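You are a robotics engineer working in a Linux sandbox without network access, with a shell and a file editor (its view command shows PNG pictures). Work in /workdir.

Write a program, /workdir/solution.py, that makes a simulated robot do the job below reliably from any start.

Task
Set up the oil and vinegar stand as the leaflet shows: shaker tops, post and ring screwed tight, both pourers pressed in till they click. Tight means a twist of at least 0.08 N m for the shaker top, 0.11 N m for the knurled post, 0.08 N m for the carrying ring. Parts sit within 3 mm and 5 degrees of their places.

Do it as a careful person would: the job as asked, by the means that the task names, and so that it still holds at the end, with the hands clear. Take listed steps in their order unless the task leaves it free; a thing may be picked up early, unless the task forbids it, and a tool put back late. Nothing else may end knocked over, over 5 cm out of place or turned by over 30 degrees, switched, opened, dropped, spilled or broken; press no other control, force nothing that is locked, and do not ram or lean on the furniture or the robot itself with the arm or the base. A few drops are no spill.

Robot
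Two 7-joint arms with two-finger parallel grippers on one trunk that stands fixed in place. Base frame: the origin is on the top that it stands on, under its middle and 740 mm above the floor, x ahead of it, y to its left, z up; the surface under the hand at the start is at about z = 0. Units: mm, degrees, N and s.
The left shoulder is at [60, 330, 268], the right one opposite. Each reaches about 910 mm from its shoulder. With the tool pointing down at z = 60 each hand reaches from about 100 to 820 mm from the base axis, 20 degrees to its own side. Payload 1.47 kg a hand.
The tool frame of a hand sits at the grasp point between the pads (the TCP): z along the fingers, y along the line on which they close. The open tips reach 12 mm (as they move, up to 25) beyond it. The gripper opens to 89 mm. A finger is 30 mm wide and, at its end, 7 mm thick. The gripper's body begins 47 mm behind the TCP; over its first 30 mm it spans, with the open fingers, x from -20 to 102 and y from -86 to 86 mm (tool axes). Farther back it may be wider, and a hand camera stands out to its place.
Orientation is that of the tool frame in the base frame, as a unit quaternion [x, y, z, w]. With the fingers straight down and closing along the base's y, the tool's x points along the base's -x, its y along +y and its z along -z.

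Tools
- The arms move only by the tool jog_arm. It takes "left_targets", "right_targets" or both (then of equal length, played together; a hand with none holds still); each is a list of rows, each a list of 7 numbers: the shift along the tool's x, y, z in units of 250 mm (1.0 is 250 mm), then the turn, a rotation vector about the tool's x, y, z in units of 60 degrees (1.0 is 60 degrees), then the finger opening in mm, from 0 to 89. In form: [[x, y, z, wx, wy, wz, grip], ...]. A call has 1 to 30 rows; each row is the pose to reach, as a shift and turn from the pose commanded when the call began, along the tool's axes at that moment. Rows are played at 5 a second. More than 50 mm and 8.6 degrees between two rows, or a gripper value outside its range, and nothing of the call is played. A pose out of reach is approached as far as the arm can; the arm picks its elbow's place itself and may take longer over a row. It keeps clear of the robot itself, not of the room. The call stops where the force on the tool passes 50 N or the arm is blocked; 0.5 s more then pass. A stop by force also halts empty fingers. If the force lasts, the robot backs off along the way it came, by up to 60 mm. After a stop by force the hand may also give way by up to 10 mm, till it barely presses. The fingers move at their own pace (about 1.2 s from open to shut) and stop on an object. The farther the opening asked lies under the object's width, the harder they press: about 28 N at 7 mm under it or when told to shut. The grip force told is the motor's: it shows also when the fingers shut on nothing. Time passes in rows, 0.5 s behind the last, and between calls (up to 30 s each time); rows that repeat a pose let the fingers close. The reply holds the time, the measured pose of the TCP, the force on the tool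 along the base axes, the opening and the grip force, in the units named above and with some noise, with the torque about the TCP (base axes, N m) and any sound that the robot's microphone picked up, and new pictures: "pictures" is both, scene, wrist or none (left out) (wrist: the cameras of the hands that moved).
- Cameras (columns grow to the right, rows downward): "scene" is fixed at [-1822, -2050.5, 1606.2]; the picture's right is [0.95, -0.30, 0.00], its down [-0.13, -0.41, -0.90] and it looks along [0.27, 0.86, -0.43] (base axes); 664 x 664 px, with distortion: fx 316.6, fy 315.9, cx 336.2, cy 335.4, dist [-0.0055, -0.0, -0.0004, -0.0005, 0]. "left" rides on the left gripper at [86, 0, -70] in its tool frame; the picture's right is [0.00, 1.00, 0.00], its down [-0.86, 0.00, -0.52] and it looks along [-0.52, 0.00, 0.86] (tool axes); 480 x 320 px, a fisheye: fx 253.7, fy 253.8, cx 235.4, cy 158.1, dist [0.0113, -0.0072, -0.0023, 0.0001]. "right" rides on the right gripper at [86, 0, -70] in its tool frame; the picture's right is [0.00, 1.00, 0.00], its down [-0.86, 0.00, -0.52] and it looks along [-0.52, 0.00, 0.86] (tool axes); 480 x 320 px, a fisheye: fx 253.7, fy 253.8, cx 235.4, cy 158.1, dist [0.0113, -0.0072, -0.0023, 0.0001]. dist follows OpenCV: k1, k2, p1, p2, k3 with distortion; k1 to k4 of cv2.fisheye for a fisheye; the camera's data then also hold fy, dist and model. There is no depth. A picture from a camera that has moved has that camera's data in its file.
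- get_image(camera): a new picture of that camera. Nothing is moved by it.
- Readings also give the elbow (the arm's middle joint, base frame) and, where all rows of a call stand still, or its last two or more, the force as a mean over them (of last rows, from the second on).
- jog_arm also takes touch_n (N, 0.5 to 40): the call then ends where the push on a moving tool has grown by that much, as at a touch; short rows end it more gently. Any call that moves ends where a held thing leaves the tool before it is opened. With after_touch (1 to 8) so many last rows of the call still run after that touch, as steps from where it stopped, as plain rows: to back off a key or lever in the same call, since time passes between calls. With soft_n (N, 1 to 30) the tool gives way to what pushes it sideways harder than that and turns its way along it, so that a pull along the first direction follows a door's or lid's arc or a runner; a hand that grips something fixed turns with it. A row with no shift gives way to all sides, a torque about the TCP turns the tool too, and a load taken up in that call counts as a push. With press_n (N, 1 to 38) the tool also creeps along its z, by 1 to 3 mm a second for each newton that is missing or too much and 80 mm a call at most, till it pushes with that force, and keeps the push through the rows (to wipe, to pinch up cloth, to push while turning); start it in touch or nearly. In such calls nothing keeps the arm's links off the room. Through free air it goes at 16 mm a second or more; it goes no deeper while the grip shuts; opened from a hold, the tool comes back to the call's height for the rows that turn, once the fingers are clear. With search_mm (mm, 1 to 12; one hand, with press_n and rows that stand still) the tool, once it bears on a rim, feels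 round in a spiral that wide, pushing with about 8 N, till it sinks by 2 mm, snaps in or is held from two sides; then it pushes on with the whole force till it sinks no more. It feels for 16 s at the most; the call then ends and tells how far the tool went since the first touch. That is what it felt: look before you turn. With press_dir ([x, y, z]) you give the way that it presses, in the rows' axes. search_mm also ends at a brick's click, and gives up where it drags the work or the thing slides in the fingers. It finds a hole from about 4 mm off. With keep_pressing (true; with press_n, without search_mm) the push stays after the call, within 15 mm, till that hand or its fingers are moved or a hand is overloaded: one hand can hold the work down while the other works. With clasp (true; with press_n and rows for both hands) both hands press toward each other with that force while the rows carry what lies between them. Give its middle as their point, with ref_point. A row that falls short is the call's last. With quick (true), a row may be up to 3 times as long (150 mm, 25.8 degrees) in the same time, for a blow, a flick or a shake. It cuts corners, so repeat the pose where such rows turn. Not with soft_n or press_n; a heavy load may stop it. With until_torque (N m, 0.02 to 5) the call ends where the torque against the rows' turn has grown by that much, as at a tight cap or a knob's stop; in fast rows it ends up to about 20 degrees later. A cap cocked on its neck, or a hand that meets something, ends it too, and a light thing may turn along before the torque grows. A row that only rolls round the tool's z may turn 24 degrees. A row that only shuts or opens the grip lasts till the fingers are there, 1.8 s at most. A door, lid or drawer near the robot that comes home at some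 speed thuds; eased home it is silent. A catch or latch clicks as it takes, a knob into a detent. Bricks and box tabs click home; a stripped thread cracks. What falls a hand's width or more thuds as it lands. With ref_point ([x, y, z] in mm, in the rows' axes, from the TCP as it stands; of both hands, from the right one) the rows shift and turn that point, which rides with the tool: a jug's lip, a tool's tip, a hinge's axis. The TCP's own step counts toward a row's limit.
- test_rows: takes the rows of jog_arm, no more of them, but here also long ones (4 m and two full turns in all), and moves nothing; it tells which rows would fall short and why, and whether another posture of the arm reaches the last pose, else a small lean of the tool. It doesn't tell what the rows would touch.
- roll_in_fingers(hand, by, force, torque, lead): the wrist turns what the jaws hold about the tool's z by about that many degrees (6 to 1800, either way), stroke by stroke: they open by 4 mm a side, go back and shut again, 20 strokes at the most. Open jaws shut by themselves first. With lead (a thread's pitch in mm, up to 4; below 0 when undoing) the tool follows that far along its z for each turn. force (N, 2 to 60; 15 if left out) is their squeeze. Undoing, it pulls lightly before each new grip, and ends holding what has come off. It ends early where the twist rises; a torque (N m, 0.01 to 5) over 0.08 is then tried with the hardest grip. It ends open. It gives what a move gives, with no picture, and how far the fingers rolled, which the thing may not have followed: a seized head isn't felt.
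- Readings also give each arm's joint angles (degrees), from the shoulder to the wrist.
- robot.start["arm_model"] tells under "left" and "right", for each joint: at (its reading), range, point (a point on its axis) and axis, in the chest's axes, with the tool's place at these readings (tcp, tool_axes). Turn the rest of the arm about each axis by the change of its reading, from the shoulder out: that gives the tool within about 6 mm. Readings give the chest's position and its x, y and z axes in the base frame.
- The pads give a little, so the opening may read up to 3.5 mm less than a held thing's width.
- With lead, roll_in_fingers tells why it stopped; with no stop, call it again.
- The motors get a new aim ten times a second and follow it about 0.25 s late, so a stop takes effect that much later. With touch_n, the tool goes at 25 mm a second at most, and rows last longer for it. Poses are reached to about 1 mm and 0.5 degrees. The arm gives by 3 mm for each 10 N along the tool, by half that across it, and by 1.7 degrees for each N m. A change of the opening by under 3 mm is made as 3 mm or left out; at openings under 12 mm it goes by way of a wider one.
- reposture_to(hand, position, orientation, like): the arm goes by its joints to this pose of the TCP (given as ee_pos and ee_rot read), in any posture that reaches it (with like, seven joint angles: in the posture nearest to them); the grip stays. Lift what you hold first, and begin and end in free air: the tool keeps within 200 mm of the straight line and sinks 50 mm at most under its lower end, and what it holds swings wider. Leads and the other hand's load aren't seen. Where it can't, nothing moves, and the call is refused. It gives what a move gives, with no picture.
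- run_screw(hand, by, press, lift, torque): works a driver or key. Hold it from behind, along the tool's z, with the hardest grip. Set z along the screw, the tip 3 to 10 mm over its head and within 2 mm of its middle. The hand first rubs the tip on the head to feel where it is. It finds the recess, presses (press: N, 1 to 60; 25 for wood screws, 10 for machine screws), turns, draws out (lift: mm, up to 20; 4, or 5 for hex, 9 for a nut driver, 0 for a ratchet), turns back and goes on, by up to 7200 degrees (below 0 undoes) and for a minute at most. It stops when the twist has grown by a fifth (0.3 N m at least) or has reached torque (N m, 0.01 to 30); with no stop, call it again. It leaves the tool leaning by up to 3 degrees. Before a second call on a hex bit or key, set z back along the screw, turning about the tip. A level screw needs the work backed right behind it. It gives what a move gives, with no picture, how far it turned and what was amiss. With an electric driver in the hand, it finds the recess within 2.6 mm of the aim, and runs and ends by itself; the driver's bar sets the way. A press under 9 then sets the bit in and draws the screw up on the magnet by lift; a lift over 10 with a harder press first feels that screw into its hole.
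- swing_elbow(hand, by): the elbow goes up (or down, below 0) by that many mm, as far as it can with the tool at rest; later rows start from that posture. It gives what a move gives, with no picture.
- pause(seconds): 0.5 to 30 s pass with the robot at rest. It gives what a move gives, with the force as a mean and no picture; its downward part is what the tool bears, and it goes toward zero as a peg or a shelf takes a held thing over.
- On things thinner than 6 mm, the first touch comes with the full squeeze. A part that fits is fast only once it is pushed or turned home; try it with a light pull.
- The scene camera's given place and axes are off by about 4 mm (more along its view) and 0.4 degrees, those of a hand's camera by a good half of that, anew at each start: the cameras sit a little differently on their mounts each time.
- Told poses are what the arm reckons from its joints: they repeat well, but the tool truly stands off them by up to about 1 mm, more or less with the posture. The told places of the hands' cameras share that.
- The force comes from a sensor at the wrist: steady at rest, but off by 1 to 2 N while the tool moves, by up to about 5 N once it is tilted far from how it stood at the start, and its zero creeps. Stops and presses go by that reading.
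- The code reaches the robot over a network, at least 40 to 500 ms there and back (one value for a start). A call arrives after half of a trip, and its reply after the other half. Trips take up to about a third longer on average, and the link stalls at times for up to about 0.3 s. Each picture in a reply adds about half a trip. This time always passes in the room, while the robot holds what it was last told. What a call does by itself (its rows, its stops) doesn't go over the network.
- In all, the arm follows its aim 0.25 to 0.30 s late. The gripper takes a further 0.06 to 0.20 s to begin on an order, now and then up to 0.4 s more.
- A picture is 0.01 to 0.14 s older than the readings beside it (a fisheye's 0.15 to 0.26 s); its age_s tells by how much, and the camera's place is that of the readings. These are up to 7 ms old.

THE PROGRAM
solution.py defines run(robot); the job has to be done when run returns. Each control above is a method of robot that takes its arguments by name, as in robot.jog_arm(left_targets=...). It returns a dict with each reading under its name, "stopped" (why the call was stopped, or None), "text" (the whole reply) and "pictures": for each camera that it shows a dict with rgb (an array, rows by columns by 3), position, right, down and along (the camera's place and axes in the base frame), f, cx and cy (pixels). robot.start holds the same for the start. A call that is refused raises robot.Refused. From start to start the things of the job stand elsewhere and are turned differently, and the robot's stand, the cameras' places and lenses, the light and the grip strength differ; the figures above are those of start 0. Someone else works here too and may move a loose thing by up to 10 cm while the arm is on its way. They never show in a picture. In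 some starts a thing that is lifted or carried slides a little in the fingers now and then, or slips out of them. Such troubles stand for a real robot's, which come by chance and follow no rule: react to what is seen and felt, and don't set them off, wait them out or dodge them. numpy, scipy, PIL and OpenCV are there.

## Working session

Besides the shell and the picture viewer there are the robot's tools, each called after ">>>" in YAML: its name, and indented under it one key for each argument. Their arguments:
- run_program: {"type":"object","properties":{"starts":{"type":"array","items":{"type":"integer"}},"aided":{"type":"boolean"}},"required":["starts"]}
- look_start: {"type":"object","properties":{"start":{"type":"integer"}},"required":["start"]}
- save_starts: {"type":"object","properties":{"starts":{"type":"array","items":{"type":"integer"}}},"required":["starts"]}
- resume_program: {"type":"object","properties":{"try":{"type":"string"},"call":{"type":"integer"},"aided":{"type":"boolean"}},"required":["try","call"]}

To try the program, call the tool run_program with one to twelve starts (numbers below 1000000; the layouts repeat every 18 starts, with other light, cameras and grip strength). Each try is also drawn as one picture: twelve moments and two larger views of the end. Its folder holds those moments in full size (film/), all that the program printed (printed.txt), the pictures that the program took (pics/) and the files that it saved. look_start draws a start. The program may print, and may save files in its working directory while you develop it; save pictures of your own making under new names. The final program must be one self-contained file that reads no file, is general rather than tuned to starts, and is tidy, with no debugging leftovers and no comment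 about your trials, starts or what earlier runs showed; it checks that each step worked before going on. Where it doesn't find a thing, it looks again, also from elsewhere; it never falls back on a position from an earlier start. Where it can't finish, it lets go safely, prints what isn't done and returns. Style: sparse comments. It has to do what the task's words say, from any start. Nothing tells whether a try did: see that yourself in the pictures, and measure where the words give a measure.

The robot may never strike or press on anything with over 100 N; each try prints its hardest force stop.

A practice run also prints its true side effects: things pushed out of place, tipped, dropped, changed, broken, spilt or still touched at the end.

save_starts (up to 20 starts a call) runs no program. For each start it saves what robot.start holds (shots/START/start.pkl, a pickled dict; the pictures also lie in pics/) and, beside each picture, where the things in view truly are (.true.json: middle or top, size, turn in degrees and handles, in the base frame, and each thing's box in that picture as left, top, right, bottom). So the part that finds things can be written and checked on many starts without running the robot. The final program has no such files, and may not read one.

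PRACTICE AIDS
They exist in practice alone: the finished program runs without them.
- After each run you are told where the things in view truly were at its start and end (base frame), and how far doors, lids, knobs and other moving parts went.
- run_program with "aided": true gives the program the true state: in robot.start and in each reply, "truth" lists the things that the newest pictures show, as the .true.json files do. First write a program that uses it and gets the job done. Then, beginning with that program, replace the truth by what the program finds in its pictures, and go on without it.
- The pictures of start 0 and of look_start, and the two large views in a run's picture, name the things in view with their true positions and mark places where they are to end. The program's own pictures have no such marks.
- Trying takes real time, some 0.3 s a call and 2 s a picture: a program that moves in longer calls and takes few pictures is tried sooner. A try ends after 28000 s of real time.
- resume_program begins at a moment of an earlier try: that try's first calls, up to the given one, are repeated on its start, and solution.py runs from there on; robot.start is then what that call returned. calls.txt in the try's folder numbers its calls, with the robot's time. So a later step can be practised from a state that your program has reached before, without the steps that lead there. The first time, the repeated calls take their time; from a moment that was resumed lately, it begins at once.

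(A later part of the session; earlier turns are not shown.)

```bash
cd /workdir; cat src/h_sight.py src/j_job.py
```

```text
# ---------------------------------------------------------------- looking

SPOTS = np.mgrid[-60:900:40, -700:720:40, 0:1].reshape(3, -1).T
SEEN = .42


def quality(view, points, things):
    """How well the view shows the points, from 0 to 1."""
    uv, ways = view.project(points), points - view.eye
    hidden = view.sample(view.covered(things).astype(np.float32), uv.reshape(-1, len(SPOTS), 2)).reshape(uv.shape[:-1])
    return view.inside(uv, 15) * (1 - hidden) * np.clip((720 - length(ways)) / 300, .03, 1)


def around(centre, spread):
    weights = np.exp(-(length(SPOTS - centre * [1, 1, 0]) / spread) ** 2 / 2) + 1e-9
    return weights / weights.sum()


class Sight:
    """Takes pictures and keeps the poses of the cell's things up to date."""

    def __init__(self, cell):
        self.cell = cell
        self.told = {arm: inv(arm.pose) @ told_pose(cell.readings['pictures'][arm.side]) for arm in cell.arms}
        self.mounts, self.finger_views, self.last = {}, {arm: [] for arm in cell.arms}, {}
        self.evidence, self.need = [], around(np.array([350, 0, 0]), 330)
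        for arm in cell.arms:
            self.take_in(arm, cell.readings['pictures'][arm.side])

    def calibrate(self, arm, picture):
        """Finds where the camera truly sits from the outline of the open fingers."""
        views, fingers = self.finger_views[arm], Thing('fingers', FINGER_ENDS, at())
        views.append(View(picture, self.told[arm]))
        fit(fingers, views, [2, 2, 3.5, .2, .2, .2], self.told[arm])
        self.mounts[arm] = inv(fingers.pose) @ self.told[arm]

    def take_in(self, arm, picture):
        if arm not in self.mounts or arm.width > OPEN - 1 and len(self.finger_views[arm]) < 5:
            self.calibrate(arm, picture)
        blockers = [Thing('hand', hand_solids(arm.width), arm.pose), self.cell.trunk]
        for each in self.cell.arms:
            centres, radii = each.balls(each.joints[None], each.width)
            solids = [drum(r, z - r, z + r, WHITE, x, y) for (x, y, z), r in zip(centres[0], radii)]
            blockers.append(Thing('arm', solids[:12] if each is arm else solids, at()))
        self.last[arm] = View(picture, arm.pose @ self.mounts[arm], blockers)
        return self.last[arm]

    def look(self, arm):
        """Takes a picture, and gives up the loose things that it shows to be gone."""
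        arm.call('pause', seconds=.5)
        view = self.take_in(arm, arm.robot.get_image(camera=arm.side)['pictures'][arm.side])
        view.evidence = Evidence(view, self.cell.found())
        for thing in view.evidence.doubtful:
            if thing.host is None and thing.pose is not None and length(thing.middle - view.eye) < 450:
                if self.refit(thing, view, [3, 3, 0, 0, 0, 3]) < SEEN - .1:
                    self.lose(thing)
        return view

    def lose(self, thing):
        self.need = around(thing.middle, 80) + .1 * around(thing.middle, 300) + self.need / (1 + 100 * self.need.sum())
        self.evidence = []
        thing.host = thing.local = None
        return Trouble(f'the {thing.name} is not where it was')

    def refit(self, thing, view, sigma, pivot=None, wide=3):
        """Corrects the pose of the thing, with all that it carries. Returns how well it showed, NaN if out of sight."""
        whole, others = self.cell.assembly(thing)
        before = thing.pose
        best, pose = -1, before
        for scale in {1, wide}:
            whole.pose = before
            support = fit(whole, [view], np.multiply(sigma, scale), pivot, others)
            if not support < best + .1:
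                best, pose = support, whole.pose
            if not best < .62:
                break
        thing.pose = pose if best > SEEN else before
        return best

    def confirm(self, thing, pose, evidence, lean):
        """Gives the thing a pose near to this one if its edges show there, and bare table at each of its marks."""
        whole, others = self.cell.assembly(thing)
        whole.pose, turn = pose, 300 / length(whole.high - whole.low)
        views = [each.view for each in evidence[-5:]]
        good = fit(whole, views, [3, 3, 3 * lean, turn * lean, turn * lean, turn], others=others) > thing.sharpness
        good = good and sum(each.bare_share(whole) > .6 for each in self.evidence[-10:]) < len(evidence)
        for mark in apply(whole.pose, whole.shell[whole.hull[:, 8] == TABLE]):
            if good and max(np.mean(each.lookup(each.view.project(mark), TABLE) > .2) for each in self.evidence) < .25:
                self.attend(thing, whole.pose, mark[0])
                good = False
        thing.local = whole.pose if good else None
        return good

    def attend(self, thing, pose, place):
        """Keeps a pose in mind for the next picture, and draws that toward the place."""
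        thing.hunches = [pose, *thing.hunches[:2]]
        self.need += around(place, 50) * self.need.sum() / 4

    def detect(self, thing, source, lean):
        """Sets the thing's pose if two pictures agree on it. A place that only one shows is marked for another look."""
        whole, ground = self.cell.assembly(thing)[0], self.cell.ground(thing)
        rests = thing.rests if thing.handled or len(self.evidence) > 12 else thing.rests[:1]

        def possible(points):
            sunk = np.mean((ground.depth(points) > 2) & (points[..., 2] > 0), -1)
            return self.cell.on_table(points, front=thing.front).all(-1) & (sunk < .3) & (points[..., 2].min(-1) < 45)

        hunches, thing.hunches = thing.hunches, []
        for pose in [*candidates(whole, source, self.evidence[-10:], rests, possible, ground if lean else None), *hunches]:
            scores = np.array([each.likeness(whole, pose[None])[0] for each in self.evidence])
            if (scores > .35).sum() > 1:
                if self.confirm(thing, pose, [each for each, score in zip(self.evidence, scores) if score > .25], lean):
                    return True
            elif scores.max() > .45:
                self.attend(thing, pose, pose[:3, 3])
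        return False

    def recall(self, part):
        """Tries the part on its seat, where its material may not stand out."""
        if part.base.host is None and isinstance(part.base, Part) or part.base.pose is None:
            return False
        seat = part.base.pose @ part.seat @ at(z=part.travel / 2)
        near = [each for each in self.evidence if length(each.view.eye - seat[:3, 3]) < 450
                and each.view.inside(each.view.project(seat[:3, 3]), 20)]
        return len(near) > 1 and any(self.confirm(part, seat @ rot_z(spin), near, True) for spin in part.guises)

    def best_view(self):
        """The arm and joint angles that show the most of what is needed for the least travel."""
        cell, need, n, options = self.cell, self.need, 400, []
        loaded = [arm for arm in cell.arms if arm.load]
        for arm in loaded or cell.arms:
            if cell.table is None:
                places = RNG.uniform([270, -130, 350], [400, 130, 420], (n, 3))
            else:
                places = SPOTS[RNG.choice(len(need), n, p=need / need.sum())] + RNG.normal([0, 0, 290], [130, 130, 60], (n, 3))
            turns = at(*-arm.pose[:3, 3]) @ arm.pose if loaded else pointing_down(0, RNG.uniform(-25, 10, n))
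            poses = frame(places) @ rot_z(RNG.uniform(0, 360, n)) @ turns
            q, ok = arm.solve(poses)
            ok[ok] = cell.gaps(arm, q[ok], OPEN, arm.load_balls(), cell.other(arm).parked) > 30
            ok &= ~arm.shuns(q)
            q, poses, view = q[ok], poses[ok] @ self.mounts[arm], copy(self.last[arm])
            if not len(q):
                continue
            seen = quality(view, apply(view.pose @ inv(poses), SPOTS), view.blockers[:1])
            effort = 200 + np.abs(q - arm.joints).max(1) + np.abs(cell.other(arm).joints - cell.other(arm).parked).max()
            for i in np.argsort(-seen @ need / effort)[:12]:
                view.pose = poses[i]
                options.append((seen[i] * (quality(view, SPOTS, [cell.trunk, *cell.found()]) > 0) @ need / effort[i], arm, q[i]))
        if not options:
            raise Trouble('no place to look from')
        return max(options, key=lambda option: option[0])[1:]

    def study(self, view):
        cell = self.cell
        self.evidence.append(view.evidence)
        self.need *= 1 - .7 * quality(view, SPOTS, [*view.blockers, *cell.found()])
        awaited = set()
        for thing in cell.things:
            # A part is not looked for while a larger one of its material is missing, whose foot might pass for it.
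            if thing.local is not None or len(self.evidence) < 2 or awaited & set(thing.skin_kinds):
                continue
            leans = (False, True)[:1 + (isinstance(thing, Part) and len(self.evidence) > (3 if thing.handled else 15))]
            tasks = [(source, lean) for lean in leans for source in self.evidence[::-1] if (thing, lean) not in source.searched]
            for source, lean in tasks:
                source.searched.add((thing, lean))
            if thing.handled and self.recall(thing) or any(self.detect(thing, *task) for task in tasks):
                for each in self.evidence:
                    each.explain(thing)
            if cell.table is None:
                if thing.local is None:
                    return
                cell.set_table(thing.pose)
            if thing.local is None and isinstance(thing, Part):
                awaited |= set(thing.skin_kinds)

    def search(self):
        """Looks from place to place till all things are found."""
        cell = self.cell
        for _ in range(20):
            missing = [thing for thing in cell.things if thing.local is None]
            cell.floor = max([0] + [min(cell.assembly(thing)[0].high[2], 265) for thing in missing])
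            if not missing:
                return
            self.need *= np.where(cell.on_table(SPOTS, 30), 1, .3)
            arm, joints = self.best_view()
            if arm.load is None and arm.grip < OPEN:
                arm.set_grip(OPEN)
            cell.take_turn(arm, joints)
            self.study(self.look(arm))
        self.need += around(np.array([350, 0, 0]), 330) * self.need.sum()
        raise Trouble('not found: ' + ', '.join(thing.name for thing in missing))


# ---------------------------------------------------------------- the job

TIGHT = .2


class Job:
    def __init__(self, robot):
        self.cell = Cell(robot)
        self.sight = Sight(self.cell)
        plinth = self.plinth = Thing('plinth', PLINTH)
        shakers = [Shaker('salt shaker', plinth, at(*SQUARE_SEATS[0], 20)),
                   Shaker('pepper shaker', plinth, at(*SQUARE_SEATS[1], 20), BLACK)]
        bottles = [Bottle('oil bottle', plinth, at(*ROUND_SEATS[0], 20), GREEN),
                   Bottle('vinegar bottle', plinth, at(*ROUND_SEATS[1], 20), RED)]
        post = Post('knurled post', plinth, at(*STUD, 20))
        self.parts = [*shakers, *(Top('shaker top', shaker, at(z=48)) for shaker in shakers),
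                      post, Ring('carrying ring', post, at(z=130)),
                      *bottles, *(Pourer('pourer', bottle, at(z=100)) for bottle in bottles)]
        self.cell.things = [plinth, Leaflet('leaflet', Leaflet.solids), Thing('block', BLOCK),
                            *sorted(self.parts, key=lambda part: -np.prod(part.high - part.low))]
        self.stops = None

    def seats(self, part):
        pose = part.base.pose @ part.seat @ at(z=part.travel)
        pose[:3, :3] = self.plinth.pose[:3, :3]
        return pose @ rot_z(part.spins)

    def is_seated(self, part):
        off = inv(self.seats(part)[0]) @ part.pose
        return length(off[:2, 3]) < 2.8 and -part.travel - 6 < off[2, 3] < 2.8 and angle_between(off[:3, 2], UP) < 4

    def check_stand(self, view):
        plinth = self.plinth
        if plinth.pose is None:
            raise Trouble('the stand was moved')
        plinth.pose = at(z=-plinth.pose[2, 3]) @ plinth.pose
        if self.sight.refit(plinth, view, [3, 3, .3, 0, 0, 2]) < SEEN:
            raise self.sight.lose(plinth)

    def pick(self, part, plan):
        cell, sight, arm, hold = self.cell, self.sight, plan.arm, plan.hold
        held, before = inv(part.pose) @ plan.pose, part.middle
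        arm.set_grip(plan.opening)
        cell.take_turn(arm, plan.joints)
        view = sight.look(arm)
        if len(cell.found()) < len(cell.things):
            return
        for thing in cell.things:
            if thing is not part and thing.host is None and thing.distance(before) < 80:
                sight.refit(thing, view, [2, 2, 0, 0, 0, 2])
        spin = 0 if part.pose[2, 2] > .9 and not isinstance(part, Shaker) else 6
        if not sight.refit(part, view, [4, 4, 0, 0, 0, spin]) > SEEN:
            raise sight.lose(part)
        pose = part.pose @ held
        if length(part.middle - before) > 12 or np.isinf(cell.rate(arm, pose[None], pose[None] @ at(z=-HOVER), plan.opening)[1][0]):
            return
        part.handled = True
        arm.straight(pose @ at(z=-HOVER + 15))
        if arm.straight(pose, step=5, touch_n=7)['stopped']:
            raise sight.lose(part)
        arm.set_grip(0)
        if abs(arm.width - hold.width) > 3.5:
            raise sight.lose(part)
        arm.load, arm.hold, arm.held_width = part, hold, arm.width
        part.host, part.local, part.turned = arm, inv(held), 0
        arm.follow(at(z=np.array([.5, 1, 2, 3, 5, 10, RISE])) @ arm.aim)

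    def bring_over(self, arm, seats):
        """Brings the part in the hand over one of the seats. Returns that seat's number and a picture from there."""
        part = arm.load
        plan = self.cell.plan_place(arm, part, seats, inv(part.local), arm.hold)
        if np.isinf(plan.cost):
            self.stops = np.vstack([spot @ rot_z(part.spins) for spot in self.cell.free_spots(part, part.middle)])
            raise Trouble(f'the {part.name} cannot be put down with this grasp')
        chosen = length((seats - plan.pose @ part.local).reshape(-1, 16)).argmin()
        self.cell.take_turn(arm, plan.joints)
        view = self.sight.look(arm)
        self.sight.refit(part, view, [1.5, .3, 1.5, .5, 3, 1], arm.pose @ at(z=tip_reach(arm.width) - arm.hold.depth))
        return chosen, view

    def lower(self, arm, seat, entry):
        """Lowers the part till it touches, slowly from the height entry above the seat on."""
        target = seat @ inv(arm.load.local)
        arm.straight(at(z=entry + 16) @ target)
        if arm.straight(at(z=entry + 5) @ target, step=4, touch_n=7)['stopped']:
            return
        lag = (arm.aim - arm.pose)[:3, 3] * [1, 1, 0]
        if not arm.straight(at(*lag - 8 * UP) @ target, step=1.5, touch_n=5)['stopped']:
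            raise Trouble(f'the {arm.load.name} met no seat')

    def let_go(self, arm, host, pose):
        part, arm.load = arm.load, None
        part.host = host
        part.pose = pose
        arm.set_grip(arm.held_width + 10)
        arm.straight(arm.aim @ at(z=-HOVER))

    def put(self, arm):
        part, base = arm.load, arm.load.base
        chosen, view = self.bring_over(arm, self.seats(part))
        self.check_stand(view)
        if base is not self.plinth and not self.sight.refit(base, view, [.7, .7, 0, 0, 0, 1.5], wide=1) > SEEN:
            raise Trouble(f'the {base.name} is not seen in its place')
        seat = self.seats(part)[chosen]
        self.lower(arm, seat, part.overlap)
        for search in ({}, {'search_mm': 4}):
            if (part.pose - seat)[2, 3] > 2.3:
                arm.jog(arm.aim[None], hold=4, press_n=9, press_dir=(-arm.aim[2, :3]).tolist(), **search)
        if (part.pose - seat)[2, 3] > 2.3:
            raise Trouble(f'the {part.name} does not go in')
        self.let_go(arm, base, seat)
        self.check_seated(arm, part)

    def check_seated(self, arm, part):
        view, meant = self.sight.look(arm), part.local
        self.check_stand(view)
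        if self.sight.refit(part, view, [.7, .7, 2, 1, 1, 2], part.pose, wide=1) < SEEN or not self.is_seated(part):
            raise self.sight.lose(part)
        part.local = meant

    def reach_down(self, part, opening):
        """Brings a hand just above the seated part. Returns the arm, the grip pose, its roll and all the free rolls."""
        hold, ring = part.finish, isinstance(part, Ring)
        from_above = hold.spot @ pointing_down(0) @ at(z=hold.depth - tip_reach(hold.width))
        arm, rolls, joints = self.cell.plan_strokes(part.pose @ from_above, opening)
        first = np.argmax(rolls % 180 == 0) if ring else 0 if part.turns else len(rolls) // 2
        arm.set_grip(opening)
        self.cell.take_turn(arm, joints[first])
        view, place = self.sight.look(arm), part.local[:3, 3]
        self.check_stand(view)
        if self.sight.refit(part, view, [1.2, 1.2, 0, 0, 0, 3 * ring], wide=1) < SEEN:
            raise self.sight.lose(part)
        grip = part.pose @ from_above
        part.local[:3, 3] = place
        arm.straight(grip @ rot_z(rolls[first]) @ at(z=-45))
        if arm.straight(grip @ rot_z(rolls[first]), step=5, touch_n=7)['stopped']:
            raise Trouble(f'the hand met something at the {part.name}')
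        return arm, grip, rolls[first], rolls

    def press(self, part):
        """Presses on the collar with the finger tips, astride the spout, till it clicks."""
        arm = self.reach_down(part, part.finish.width)[0]
        start, zero, arm.heard = arm.aim, arm.read('wrist_force'), ''
        for depth in np.arange(4, 40, 1.5):
            arm.straight(start @ at(z=depth))
            force = arm.read('wrist_force') - zero
            if 'snap' in arm.heard or force[2] > 41:
                break
            start = at(*.15 * force[:2]) @ start
        arm.straight(start @ at(z=-HOVER), step=10)
        if 'snap' not in arm.heard:
            raise Trouble('the pourer does not click')
        part.local = part.local @ at(z=-part.travel)
        self.check_seated(arm, part)

    def screw(self, part):
        ring, width, total = isinstance(part, Ring), part.finish.width, 360 * part.turns
        opening = 56 if ring else width + 12
        arm, grip, roll, rolls = self.reach_down(part, opening)
        if ring and not part.turned:
            roll = self.square_up(arm, part, roll, rolls)
        while True:
            zero, idle = arm.read('wrist_force'), arm.read('wrist_torque')[2]
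            arm.set_grip(0)
            if abs(arm.width - width) > 3.5:
                raise self.sight.lose(part)
            grip = at(*.1 * (arm.read('wrist_force') - zero)[:2]) @ grip
            span = rolls[-1] - roll
            fast = np.clip(total - 60 - part.turned, 0, span)
            angles = np.r_[np.linspace(0, fast, int(fast / 22) + 2), np.linspace(fast, span, int((span - fast) / 4) + 2)]
            angles = np.unique(angles)[1:]
            sunk = (np.minimum(part.turned + angles, total) - min(part.turned, total)) * part.travel / total
            reply = arm.follow(grip @ rot_z(roll + angles) @ at(z=sunk), until_torque=TIGHT)
            tight = reply['stopped'] or arm.read('wrist_torque')[2] - idle > .8 * TIGHT
            done = (turn_of(inv(grip @ rot_z(roll)) @ arm.pose)[2] + 10) % 360 - 10
            sunk = np.interp(done, angles, sunk)
            part.turned += done
            part.local = part.local @ rot_z(-done) @ at(z=-sunk)
            grip = grip @ at(z=sunk)
            arm.set_grip(opening)
            if tight or part.turned > total + 400:
                break
            end, roll = roll + done, (rolls[0] + (roll + done - rolls[0]) % 180 if ring else rolls[0])
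            arm.follow(grip @ rot_z(np.linspace(end, roll, int((end - roll) / 22) + 2)[1:]))
        arm.straight(arm.aim @ at(z=-HOVER))
        if not tight or part.turned < total - 100:
            raise Trouble(f'the {part.name} is not tight')
        self.check_seated(arm, part)

    def square_up(self, arm, ring, roll, rolls):
        """The ring ends as it stood when the thread took it, so it is eased up and set in line with the stand."""
        skew = (turn_of(inv(self.plinth.pose) @ ring.pose)[2] + 90) % 180 - 92
        turn = min((a for a in (skew, skew - 180, skew + 180) if rolls[0] <= roll + a < rolls[-1]), key=abs, default=0)
        arm.set_grip(0)
        arm.straight(arm.aim @ at(z=-2.5), step=.35)
        arm.straight(arm.aim @ rot_z(turn))
        arm.straight(arm.aim @ at(z=2.9), step=1)
        ring.local = ring.local @ rot_z(-turn)
        return roll + turn

    def advance(self, part):
        """Does the next thing that the part needs, and tells whether it is done."""
        cell = self.cell
        self.sight.search()
        if isinstance(part.host, Arm):
            arm = part.host
            if self.stops is None:
                self.put(arm)
                return part.finish is None
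            stop = self.stops[self.bring_over(arm, self.stops)[0]]
            self.lower(arm, stop, 0)
            self.let_go(arm, None, stop)
        elif part.host is None and self.is_seated(part):
            part.ride_on(part.base)
            part.local[:3] = (part.seat @ at(z=part.travel * (not part.turned)) @ rot_z(turn_of(part.local)[2]))[:3]
            return part.finish is None
        elif part.host is None:
            seats = self.seats(part)
            plan, self.stops = cell.plan_pick(part, seats, part.holds[:1]), None
            if not plan:
                plan, self.stops = cell.plan_detour(part, seats)
            if not plan:
                self.sight.lose(part)
                raise Trouble(f'no way to take hold of the {part.name}')
            self.pick(part, plan)
        else:
            self.screw(part) if part.turns else self.press(part)
            return True
        return False

    def back_off(self, arm):
        arm.call('pause', seconds=1)
        if arm.lost_load():
            self.sight.lose(arm.load)
            arm.load = None
        if arm.load is None and arm.read('finger_force') > 5:
            arm.set_grip(arm.width + 12)
        if self.cell.gaps(arm, arm.joints[None], arm.width, arm.load_balls())[0] < 15 or arm.pose[2, 3] < 150:
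            arm.straight(at(z=RISE) @ arm.aim if arm.load else arm.aim @ at(z=-40))

    def fold_arms(self):
        for arm in self.cell.arms:
            arm.straight(at(z=max(0, 340 - arm.aim[2, 3])) @ arm.aim, step=40)
        self.cell.floor = 265
        for arm in self.cell.arms:
            self.cell.travel(arm, FOLDED)
            self.sight.study(self.sight.look(arm))

    def attempt(self, action, *arguments):
        try:
            return action(*arguments)
        except Trouble as trouble:
            print(trouble)
            self.cell.doubt += 2
            for arm in self.cell.arms if action != self.back_off else ():
                self.attempt(self.back_off, arm)

    def run(self):
        self.attempt(self.fold_arms)
        for part in self.parts:
            self.cell.doubt = 0
            if not any(self.attempt(self.advance, part) for _ in range(16)):
                print('giving up at', part.name)
                break
        for arm in self.cell.arms:
            self.attempt(self.cell.travel, arm, arm.parked)


def run(robot):
    Job(robot).run()
```

```bash
cd /workdir; for f in aid load evalfit resid bias restudy inhand show crop grid; do echo "#### $f"; cat dev/$f.py; done; cat dev/log.sh; cat /tmp/cmp.py
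```

```text
#### aid


# ======== dev aid
import pickle, time, traceback
np.set_printoptions(precision=1, suppress=True, linewidth=250)
import builtins
LOG = open('log.txt', 'w')
def print(*a, **k):
    builtins.print(*a, file=LOG, flush=True)
    if not str(a[0]).startswith((' ', 'VIEW', 'screwed')): builtins.print(NV[0], *[str(x)[-700:] for x in a])
FITS = []; TRUTH = []; NV = [0]; T0 = time.process_time()
_call = Arm.call
def call(self, tool, **o):
    try: r = _call(self, tool, **o)
    except Trouble: print('  REFUSED', tool, np.round(self.joints), np.round(o.get('like', [])), np.round(o.get('position', []))); raise
    extra = {k: v for k, v in r.items() if not k.startswith(('left_', 'right_', 'chest', 'stopped', 'left joints', 'right joints')) and k not in ('text', 'pictures', 'truth', 'clock')}
    if tool != 'pause':
        rows = o.get(self.side + '_targets', [])
        print(f"  {r['clock']:.0f} {self.side[0]} {tool[:3]}{len(rows) or ''}", {k: v for k, v in o.items() if k in ('touch_n', 'until_torque', 'search_mm')} or '', self.pose[:3, 3], 'q', np.round(self.joints).astype(int), 'w', self.width, 'F', self.read('wrist_force'), 'Tz %.2f' % self.read('wrist_torque')[2], (r['stopped'] or '').replace('stopped in ', '')[:75], extra or '')
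    return r
Arm.call = call
_take = Sight.take_in
def take_in(self, arm, p):
    v = _take(self, arm, p); v.truth = list(TRUTH); v.n = NV[0]
    import sys
    if sys._getframe(1).f_code.co_name != 'look': return v
    NV[0] += 1; v.n = NV[0]; why = sys._getframe(2).f_code.co_name
    print('VIEW', v.n, why, arm.side, 'cpu %.0f' % (time.process_time() - T0))
    pickle.dump(dict(picture={**p, 'rgb': cv2.imencode('.png', p['rgb'])[1]}, pose=v.pose, tcp=arm.pose, side=arm.side, why=why, truth=v.truth, width=arm.width,
                     blockers=[(b.name, b.solids, b.pose) for b in v.blockers], things=[(t.name, t.pose, getattr(t.host, 'name', getattr(t.host, 'side', None))) for t in self.cell.things]), open(f'v{v.n:03d}.pkl', 'wb'))
    return v
Sight.take_in = take_in
def vs_truth(thing, truth):
    ts = [t for t in truth if thing.name in t['name']]
    if not ts: return ''
    t = min(ts, key=lambda t: length(t['centre'] - thing.middle)); return f"truth {t['centre']} {t['yaw']} {t['tilt']} err {thing.middle - t['centre'] if thing.name != 'leaflet' else (thing.pose - true_pose(t))[:3, 3]}"
_detect = Sight.confirm
def detect(self, thing, pose, evidence, lean):
    QUIET[0] = True; r = _detect(self, thing, pose, evidence, lean); QUIET[0] = False
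    if r and thing.handled: print('refound', thing.name, lean, len(self.evidence), thing.middle, np.round(angle_between(thing.pose[:3, 2], UP)), vs_truth(thing, [t for e in self.evidence[::-1] for t in e.view.truth]))
    if r:
        msg = vs_truth(thing, [t for e in self.evidence[::-1] for t in e.view.truth]); print('  found', thing.name, thing.middle, msg)
        ts = [length(t['centre'] - thing.middle) for e in self.evidence for t in e.view.truth if thing.name in t['name']]
        if ts and min(ts) > (40 if thing.name == 'leaflet' else 8) and thing.name != 'plinth': print('BAD FIND', thing.name, thing.middle, msg)
    return r
Sight.confirm = detect
_lose = Sight.lose
def lose(self, thing):
    import sys
    print('lose', thing.name, 'in', sys._getframe(1).f_code.co_name, thing.middle, vs_truth(thing, TRUTH)); return _lose(self, thing)
Sight.lose = lose
_screw = Job.screw
def screw(self, part):
    try: _screw(self, part)
    finally: print('screwed', part.name, part.turned)
Job.screw = screw
_fit = fit
def fit(thing, views, sigma, pivot=None, others=()):
    if thing.name != 'fingers' and not QUIET[0]:
        FITS.append(dict(view=views[-1].n, name=thing.name, solids=thing.solids, before=thing.pose, sigma=sigma, pivot=pivot, others=[(o.name, o.pose) for o in others], held=isinstance(thing.host, Arm))); pickle.dump(FITS, open('fits.pkl', 'wb'))
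    before = thing.pose; u = _fit(thing, views, sigma, pivot, others); d = thing.pose @ inv(before)
    if thing.name == 'fingers': print('    cal', round(u, 2), thing.pose[:3, 3]); return u
    if not QUIET[0]:
        msg = vs_truth(thing, views[-1].truth)
        print('    fit', thing.name, round(u, 2), 'moved', thing.pose[:3, 3] - before[:3, 3], turn_of(d), msg)
    return u
QUIET = [False]
_run = run
def run(robot):
    _get = robot.get_image
    def get_image(**k):
        r = _get(**k); TRUTH[:] = r.get('truth') or []; return r
    robot.get_image = get_image
    try: _run(robot)
    except Exception: print(traceback.format_exc())
    print('cpu', time.process_time() - T0)
def true_pose(t):
    c, name = np.array(t['centre'], float), t['name']
    if 'leaflet' in name: return at(c[0], c[1], 0) @ rot_z(t['yaw']) @ Leaflet.rests[0]
    if t['tilt'] < 3 or not any(k in name for k in ('ring', 'pourer', 'bottle', 'shaker', 'post')):
        return at(c[0], c[1], t['foot_top_z'][0]) @ rot_z(t['yaw'])
    if 'ring' in name: return at(*c) @ rot_z(t['yaw'] - 90) @ rot_y(t['tilt']) @ rot_z(90) @ at(z=-28.3)
    return at(*c) @ rot_z(t['yaw'] + 180) @ rot_y(t['tilt']) @ at(z=-t['size'][2] / 2)
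#### load
import glob, pickle, json, time, sys, os
for _f in sorted(glob.glob('/workdir/src/*.py')): exec(compile(open(_f).read(), _f, 'exec'))
np.set_printoptions(precision=2, suppress=True, linewidth=200)
def overlay(view, things, others=(), s=4, crop=None, gamma=.7, pad=14, rot=True):
    im = (255 * (np.clip(np.exp(view.image / 130) - 30, 0, 255) / 255) ** gamma).astype(np.uint8)[..., ::-1]
    im = cv2.resize(im, None, fx=s, fy=s, interpolation=cv2.INTER_CUBIC); allp = []
    for t in things:
        P = view.visible_edges(t, [o for o in others if o is not t])
        if not len(P): continue
        uv, n, c = view.across_edges(t.pose, P, 3); off, st = nearest_edge(c); allp.append(uv)
        for p, o, k in zip(uv, off, st):
            cv2.circle(im, tuple(np.rint((p + .5) * s - .5).astype(int).tolist()), 1, (0, 255, 0) if abs(o) < 1 and k > 7 else (0, 0, 255), -1)
    if crop and allp:
        uv = np.vstack(allp); c = (uv.min(0) + uv.max(0)) / 2; h = max((uv.max(0) - uv.min(0)) / 2) + pad
        M = np.array([[crop / (2 * h * s), 0, -(c[0] - h) * crop / (2 * h)], [0, crop / (2 * h * s), -(c[1] - h) * crop / (2 * h)]])
        im = cv2.warpAffine(im, M, (crop, crop))
    elif crop: im = cv2.resize(im, (crop, crop))
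    return np.ascontiguousarray(im[::-1, ::-1]) if rot else im
def sheet(ims, cols, name='/tmp/m.png', labels=None):
    h = max(i.shape[0] for i in ims); w = max(i.shape[1] for i in ims)
    W = np.zeros((h * ((len(ims) + cols - 1) // cols), w * cols, 3), np.uint8)
    for k, i in enumerate(ims):
        W[k // cols * h:k // cols * h + i.shape[0], k % cols * w:k % cols * w + i.shape[1]] = i
        if labels: cv2.putText(W, labels[k], (k % cols * w + 3, k // cols * h + 14), 0, .45, (0, 255, 255), 1)
    cv2.imwrite(name, W)
def load_view(f):
    d = pickle.load(open(f, 'rb')); p = dict(d['picture']); p['rgb'] = cv2.imdecode(p['rgb'], 1)
    if int(f.split('runs/')[-1][:3]) <= 32: d['pose'] = d['tcp'] @ at(-.6, .3, -1) @ inv(d['tcp']) @ d['pose']
    v = View(p, d['pose'], [Thing(n, s, P) for n, s, P in d['blockers']]); v.d = d; v.truth = d['truth']; return v
def make(name):
    col = [c for k, c in (('pepper', BLACK), ('oil', GREEN), ('vinegar', RED), ('', WHITE)) if k in name][0]
    if 'ouzo' in name: return None
    for k, c in (('shaker top', Top), ('shaker', Shaker), ('bottle', Bottle), ('post', Post), ('ring', Ring), ('pourer', Pourer)):
        if k in name: return c(name, None, None, col)
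    if 'leaflet' in name: return Leaflet(name, Leaflet.solids)
    for k, c in (('plinth', PLINTH), ('block', BLOCK)):
        if k in name: return Thing(name, c)
def believed(v):
    out = []
    for n, P, h in v.d['things']:
        if P is not None: t = make(n); t.pose = P; out.append(t)
    return out
def views(run, ns=None):
    fs = sorted(glob.glob(f'/workdir/runs/{run}/v???.pkl'))
    return [load_view(f) for f in fs if ns is None or int(f[-7:-4]) in ns]
COL = np.array([[255, 255, 255], [160, 0, 160], [0, 200, 0], [0, 0, 255], [0, 255, 255], [0, 120, 255], [110, 50, 0]])
def paint(e, things=(), s=1):
    im = (2 * e.maps.clip(0) @ COL + 60 * (e.maps == 0).all(-1, keepdims=True)).clip(0, 255).astype(np.uint8); im = cv2.resize(im, None, fx=s, fy=s)
    for t in things:
        for p, k in zip(e.view.project(apply(t.pose, t.skin)), t.skin_kinds): cv2.circle(im, tuple(np.rint(p * s).clip(-9, 9999).astype(int).tolist()), 1, (255, 255, 0) if k == TABLE else (255, 0, 255), -1)
    return im
#### evalfit
# evalfit.py RUNS... : errors of logged fits, replayed with the present code (PATCH env)
exec(open('/workdir/dev/load.py').read())
import collections
def rebuild(f):
    t = make(f['name'])
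    if f['name'] == 'plinth' or len(f['solids']) > len(t.solids) + 1: return None
    return t
def all_cases(runs):
    for r in runs:
        for d in sorted(glob.glob(f'/workdir/runs/{r}*')):
            if not os.path.exists(d + '/fits.pkl'): continue
            seen = set(); cache = {}
            for f in pickle.load(open(d + '/fits.pkl', 'rb')):
                if (f['view'], f['name']) in seen: continue
                seen.add((f['view'], f['name']))
                if f['view'] not in cache: cache = {f['view']: load_view(f"{d}/v{f['view']:03d}.pkl")}
                v = cache[f['view']]; oth = []
                for n, P in f['others']: o = make(n); o.pose = P; oth.append(o)
                th = make(f['name']); th.pose = f['before']
                if f['name'] == 'plinth':
                    names = [(n, P) for n, P, h in v.d['things'] if h not in (None, 'left', 'right') and P is not None]
                    P0 = v.d['things'][0][1]
                    th = Thing('plinth', np.vstack([th.solids] + [make(n).solids + np.r_[(inv(P0) @ P)[:3, 3], [0] * 6] for n, P in names]), f['before'])
                ts = [t for t in v.truth if th.name in t['name']]
                if ts: yield d[-11:], f, v, th, oth, min(ts, key=lambda t: length(t['centre'] - th.middle))
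def sig(f, th): return f['sigma']
if __name__ == '__main__':
    if os.environ.get('PATCH'): exec(open(os.environ['PATCH']).read())
    S = collections.defaultdict(list); rng = np.random.default_rng(1); t0 = time.time(); seen = collections.Counter()
    for d, f, v, th, oth, t in all_cases(sys.argv[1:]):
        key = th.name.replace('shaker top', 'top').replace('knurled ', '').replace('carrying ', '').replace('vinegar ', '').replace('oil ', '').split()[0] + ' ' + ('held' if f['held'] else v.d['why'][:5])
        if 'leaflet' in key or os.environ.get('ONLY', '') not in key: continue
        seen[d, key] += 1
        off = lambda: th.middle - t['centre'] if th.name != 'plinth' else th.pose[:3, 3] - [*t['centre'][:2], 0]
        if length(off()) > 6 or seen[d, key] > 2 or abs(t['tilt'] - angle_between(th.pose[:3, 2], UP)) > 12: continue
        u = fit(th, [v], sig(f, th), f['pivot'], oth); e = v.d['tcp'][:3, :3].T @ off(); tl = abs(t['tilt'] - angle_between(th.pose[:3, 2], UP))
        a = rng.uniform(0, 6.3); th.pose = at(*(rng.uniform(25, 70) * np.array([np.cos(a), np.sin(a), 0]))) @ f['before']
        w = fit(th, [v], f['sigma'], None, oth) if not f['held'] else 0
        S[key].append([u, length(e), w, *e, tl])
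    for k in sorted(S):
        a = np.array(S[k])
        if len(a) > 3: print(f'{k:14s} n {len(a):2d} support min {np.nanmin(a[:,0]):.2f} mean {np.nanmean(a[:,0]):.2f} | absent mean {np.nanmean(a[:,2]):.2f} max {np.nanmax(a[:,2]):.2f} | err mean {a[:,1].mean():.2f} max {a[:,1].max():.1f} bias', np.round(a[:, 3:6].mean(0), 1), 'tilt %.1f %.1f' % (a[:, 6].mean(), a[:, 6].max()))
    a = np.vstack(list(S.values())); print('all', np.nanmean(a, 0), time.time() - t0)
#### resid
exec(open('/workdir/dev/evalfit.py').read().split("if __name__")[0])
if os.environ.get('PATCH'): exec(open(os.environ['PATCH']).read())
S = collections.defaultdict(list); seen = collections.Counter()
for d, f, v, th, oth, t in all_cases(sys.argv[1:]):
    key = th.name.replace('shaker top', 'top').replace('knurled ', '').replace('carrying ', '').replace('vinegar ', '').replace('oil ', '').split()[0]
    if key in ('leaflet', 'plinth', 'block') or not any(k in key for k in os.environ.get('ONLY', '').split(',')): continue
    why = 'held' if f['held'] else 'free'; seen[d, key, why] += 1
    if length(th.middle - t['centre']) > 5 or seen[d, key, why] > 3 or length(th.middle - v.eye) > 260 or abs(t['tilt'] - angle_between(th.pose[:3, 2], UP)) > 3: continue
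    th.pose = at(z=np.clip(t['centre'][2] - th.middle[2], -9, 9) * (th.middle[2] > 80)) @ th.pose
    fit(th, [v], [2, 2, .1, .3, .3, 2], None, oth)
    E = v.visible_edges(th, oth)
    if not len(E): continue
    uv, n, c = v.across_edges(th.pose, E, 3); off, st = nearest_edge(c); mm = off * length(apply(th.pose, E[:, :3]) - v.eye) / 254
    r = np.abs(E[:, :2]).max(1) if key in ('salt', 'pepper') else length(E[:, :2]); side = np.abs(E[:, 5]) > .5
    for e, rr, s, m, k, o in zip(E, r, side, mm, st, off):
        if key in ('salt', 'pepper') and rr < 13: rr = length(e[:2])
        name = 'hoop' if key == 'ring' and e[2] > 14 else f'side z{e[2] // 25 * 25:.0f} r{rr:.0f}' if s else f'rim z{e[2]:.0f} r{rr:.0f}'
        if name == 'hoop': name += ' out' if np.hypot(e[0], e[2] - 36) > 16.9 else ' in'
        S[key, name + ' in' * int(e[9] == INNER), why].append([m, k > 7, (k > 7) & (abs(o) < 1)])
for k in sorted(set(k[:2] for k in S)):
    o = []
    for why in ('free', 'held'):
        a = np.array(S[(*k, why)], float)
        o.append(f'n {len(a):4d} med {np.median(a[a[:, 1] > 0, 0]):5.2f} strong {a[:, 1].mean():.2f} hit {a[:, 2].mean():.2f}' if len(a) > 60 else ' ' * 37)
    if ''.join(o).strip(): print(f'{k[0]:7s}{k[1]:20s}', ' | '.join(o))
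#### bias
exec(open('/workdir/dev/load.py').read())
R=[]
for run in sorted(glob.glob('/workdir/runs/03[02-9]_start*')):
    if not os.path.exists(run+'/fits.pkl'): continue
    S={}; seen=set()
    for f in pickle.load(open(run+'/fits.pkl','rb')):
        if f['name']!='plinth' or f['view'] in seen: continue
        seen.add(f['view']); v=load_view(f"{run}/v{f['view']:03d}.pkl")
        x=[x for x in v.truth if 'plinth' in x['name']]
        if not x or length(f['before'][:3,3]-v.eye)>330 or angle_between(v.d['tcp'][:3,2],-UP)>20: continue
        t=Thing('plinth',f['solids'],f['before']); oth=[]
        for n,P in f['others']: o=make(n); o.pose=P; oth.append(o)
        u=fit(t,[v],[3,3,3,0,0,2],None,oth)
        if u>.6: S.setdefault(v.d['side'],[]).append(v.d['tcp'][:3,:3].T@(t.pose[:3,3]-[*x[0]['centre'][:2],0]))
    for k,e in S.items():
        if len(e)>1: print(run[-11:],k[0],len(e),np.mean(e,0),np.std(e,0)); R.append(np.mean(e,0))
print(np.mean(R,0),np.std(R,0))
#### restudy
exec(open('/workdir/dev/load.py').read()); exec(open('/workdir/dev/truthpose.py').read())
if os.environ.get('PATCH'): exec(open(os.environ['PATCH']).read())
def job_for(s):
    st = pickle.load(open(f'/workdir/shots/{s % 18}/start.pkl', 'rb'))
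    return Job(type('R', (), dict(start=st, Refused=Exception)))
def err(th, vs):
    ts = [t for v in vs for t in v.truth if th.name in t['name']]
    if not ts: return -1
    return min(length((th.pose - true_pose(t))[:3, 3]) if th.name == 'leaflet' else length((t['centre'] - th.middle)[:2]) for t in ts)
if __name__ == '__main__':
  for run in sys.argv[1:]:
    for folder in sorted(glob.glob(f'/workdir/runs/{run}*')):
        s = int(folder.split('start')[-1]); job = job_for(s); cell, sight = job.cell, job.sight; t0 = time.time()
        vs = []; line = {}
        for f in sorted(glob.glob(folder + '/v???.pkl'))[:14]:
            v = load_view(f)
            if v.d['why'] in ('pick', 'bring_over'): break
            vs.append(v); v.evidence = Evidence(v, cell.found()); sight.study(v)
            for th in cell.found(): line.setdefault(th, len(vs))
            if len(cell.found()) == len(cell.things): break
        out = [f"{th.name.split()[-1] if th.name != 'shaker top' else 'top'}@{line[th]}:{err(th, vs):.0f}" + '!!!' * int(err(th, vs) > 9) if th in line else th.name + ' MISSING' for th in cell.things]
        print(os.path.basename(folder), len(vs), f'{time.time() - t0:.0f}s', ' '.join(out), flush=True)
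#### inhand
exec(open('/workdir/dev/load.py').read())
for run in sorted(glob.glob('/workdir/runs/03[02-9]_start*')):
    if len(sys.argv) > 1 and not any(a in run for a in sys.argv[1:]): continue
    if not os.path.exists(run + '/fits.pkl'): continue
    F = pickle.load(open(run + '/fits.pkl', 'rb')); seen = set()
    for f in F:
        if not f['held'] or f['view'] in seen: continue
        seen.add(f['view']); d = pickle.load(open(f"{run}/v{f['view']:03d}.pkl", 'rb'))
        t = make(f['name']); t.pose = f['before']
        ts = [x for x in d['truth'] if f['name'] in x['name']]
        if not ts: continue
        x = min(ts, key=lambda x: length(x['centre'] - t.middle)); e = d['tcp'][:3, :3].T @ (x['centre'] - t.middle)
        print(run[-11:], f['view'], f['name'][:12].ljust(12), 'true-believed (tool axes)', np.round(e, 1), 'tilt', x['tilt'], 'believed', np.round(angle_between(t.pose[:3, 2], UP)), 'pitch', np.round(angle_between(d['tcp'][:3, 2], -UP)), '<<<' if length(e) > 3 or abs(x['tilt'] - angle_between(t.pose[:3, 2], UP)) > 2.5 else '')
#### show
exec(open('/workdir/dev/load.py').read())
run, ns = sys.argv[1], [int(a) for a in sys.argv[2].split(',')]
key = sys.argv[3] if len(sys.argv) > 3 else ''
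vs = views(run, ns); ims = []
for v in vs:
    th = believed(v); sel = [t for t in th if key and key in t.name]
    ims.append(overlay(v, sel, th, s=3, crop=400, rot=False) if len(sys.argv) > 4 else cv2.resize(overlay(v, sel, th, s=3, rot=False), (720, 480), interpolation=cv2.INTER_AREA))
sheet(ims, 4 if len(sys.argv) > 4 else 2, labels=[f"{n} {v.d['why']}" for n, v in zip(sorted(ns), vs)])
#### crop
# crop.py KEY SIZE RUN:1,2 ...   crops round the true place of the nearest thing named KEY
exec(open('/workdir/dev/load.py').read())
key, half = sys.argv[1], float(sys.argv[2]); ims = []; lab = []
for a in sys.argv[3:]:
    r, n = a.split(':')
    for v in views(r, [int(k) for k in n.split(',')]):
        ts = [t for t in v.truth if key in t['name']]
        if not ts: continue
        t = min(ts, key=lambda t: length(t['centre'] - v.d['tcp'][:3, 3])); c = np.array(t['centre'], float)
        uv = v.project(c); h = half * 254 / length(c - v.eye)
        im = cv2.imdecode(v.d['picture']['rgb'], 1)[..., ::-1]; S = 300
        M = np.array([[S / (2 * h), 0, -(uv[0] - h) * S / (2 * h)], [0, S / (2 * h), -(uv[1] - h) * S / (2 * h)]])
        ims.append(cv2.warpAffine(np.ascontiguousarray(im), M, (S, S), flags=cv2.INTER_CUBIC)); lab.append(f"{r[4:]}:{v.d.get('n', '')} t{t['tilt']} d{length(c - v.eye):.0f}")
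sheet(ims, 4, labels=lab)
#### grid
exec(open('/workdir/dev/load.py').read())
ims=[];lab=[]
for a in sys.argv[1:]:
    r,n=a.split(':')
    for v in views(r,[int(k) for k in n.split(',')]):
        ims.append(overlay(v,[],s=1,rot=False)); lab.append(a)
sheet(ims,3,labels=lab)
#!/bin/bash
# short form of a try's log: log.sh RUN [from-pattern] [lines]
f=$(ls -d /workdir/runs/$1)/log.txt
sed -e 's/ q \[[^]]*\]//' -e 's/ ([a-z]* hand)//' -e 's/the force on the tool changed.*/TOUCH/' -e 's/the torque grew.*/TORQUE/' -e 's/it sank and bears again, or is held from two sides; the */SANK /' -e 's/  */ /g' $f | awk -v p="$2" 'p=="" || index($0,p){on=1} on' | head -${3:-80} | cut -c1-190
import sys,re
T=[{l[:14]:l for l in open(f) if l.strip()} for f in sys.argv[1:]]
for k in T[0]:
    if k.startswith('all'): continue
    o=[]
    for t in T:
        n=re.findall(r'-?\d+\.\d*',t.get(k,''))
        o.append(' '.join(n[:6]+n[-1:]))
    print(k,' | '.join(o))
for t in T: print([l for k,l in t.items() if k.startswith('all')])
```

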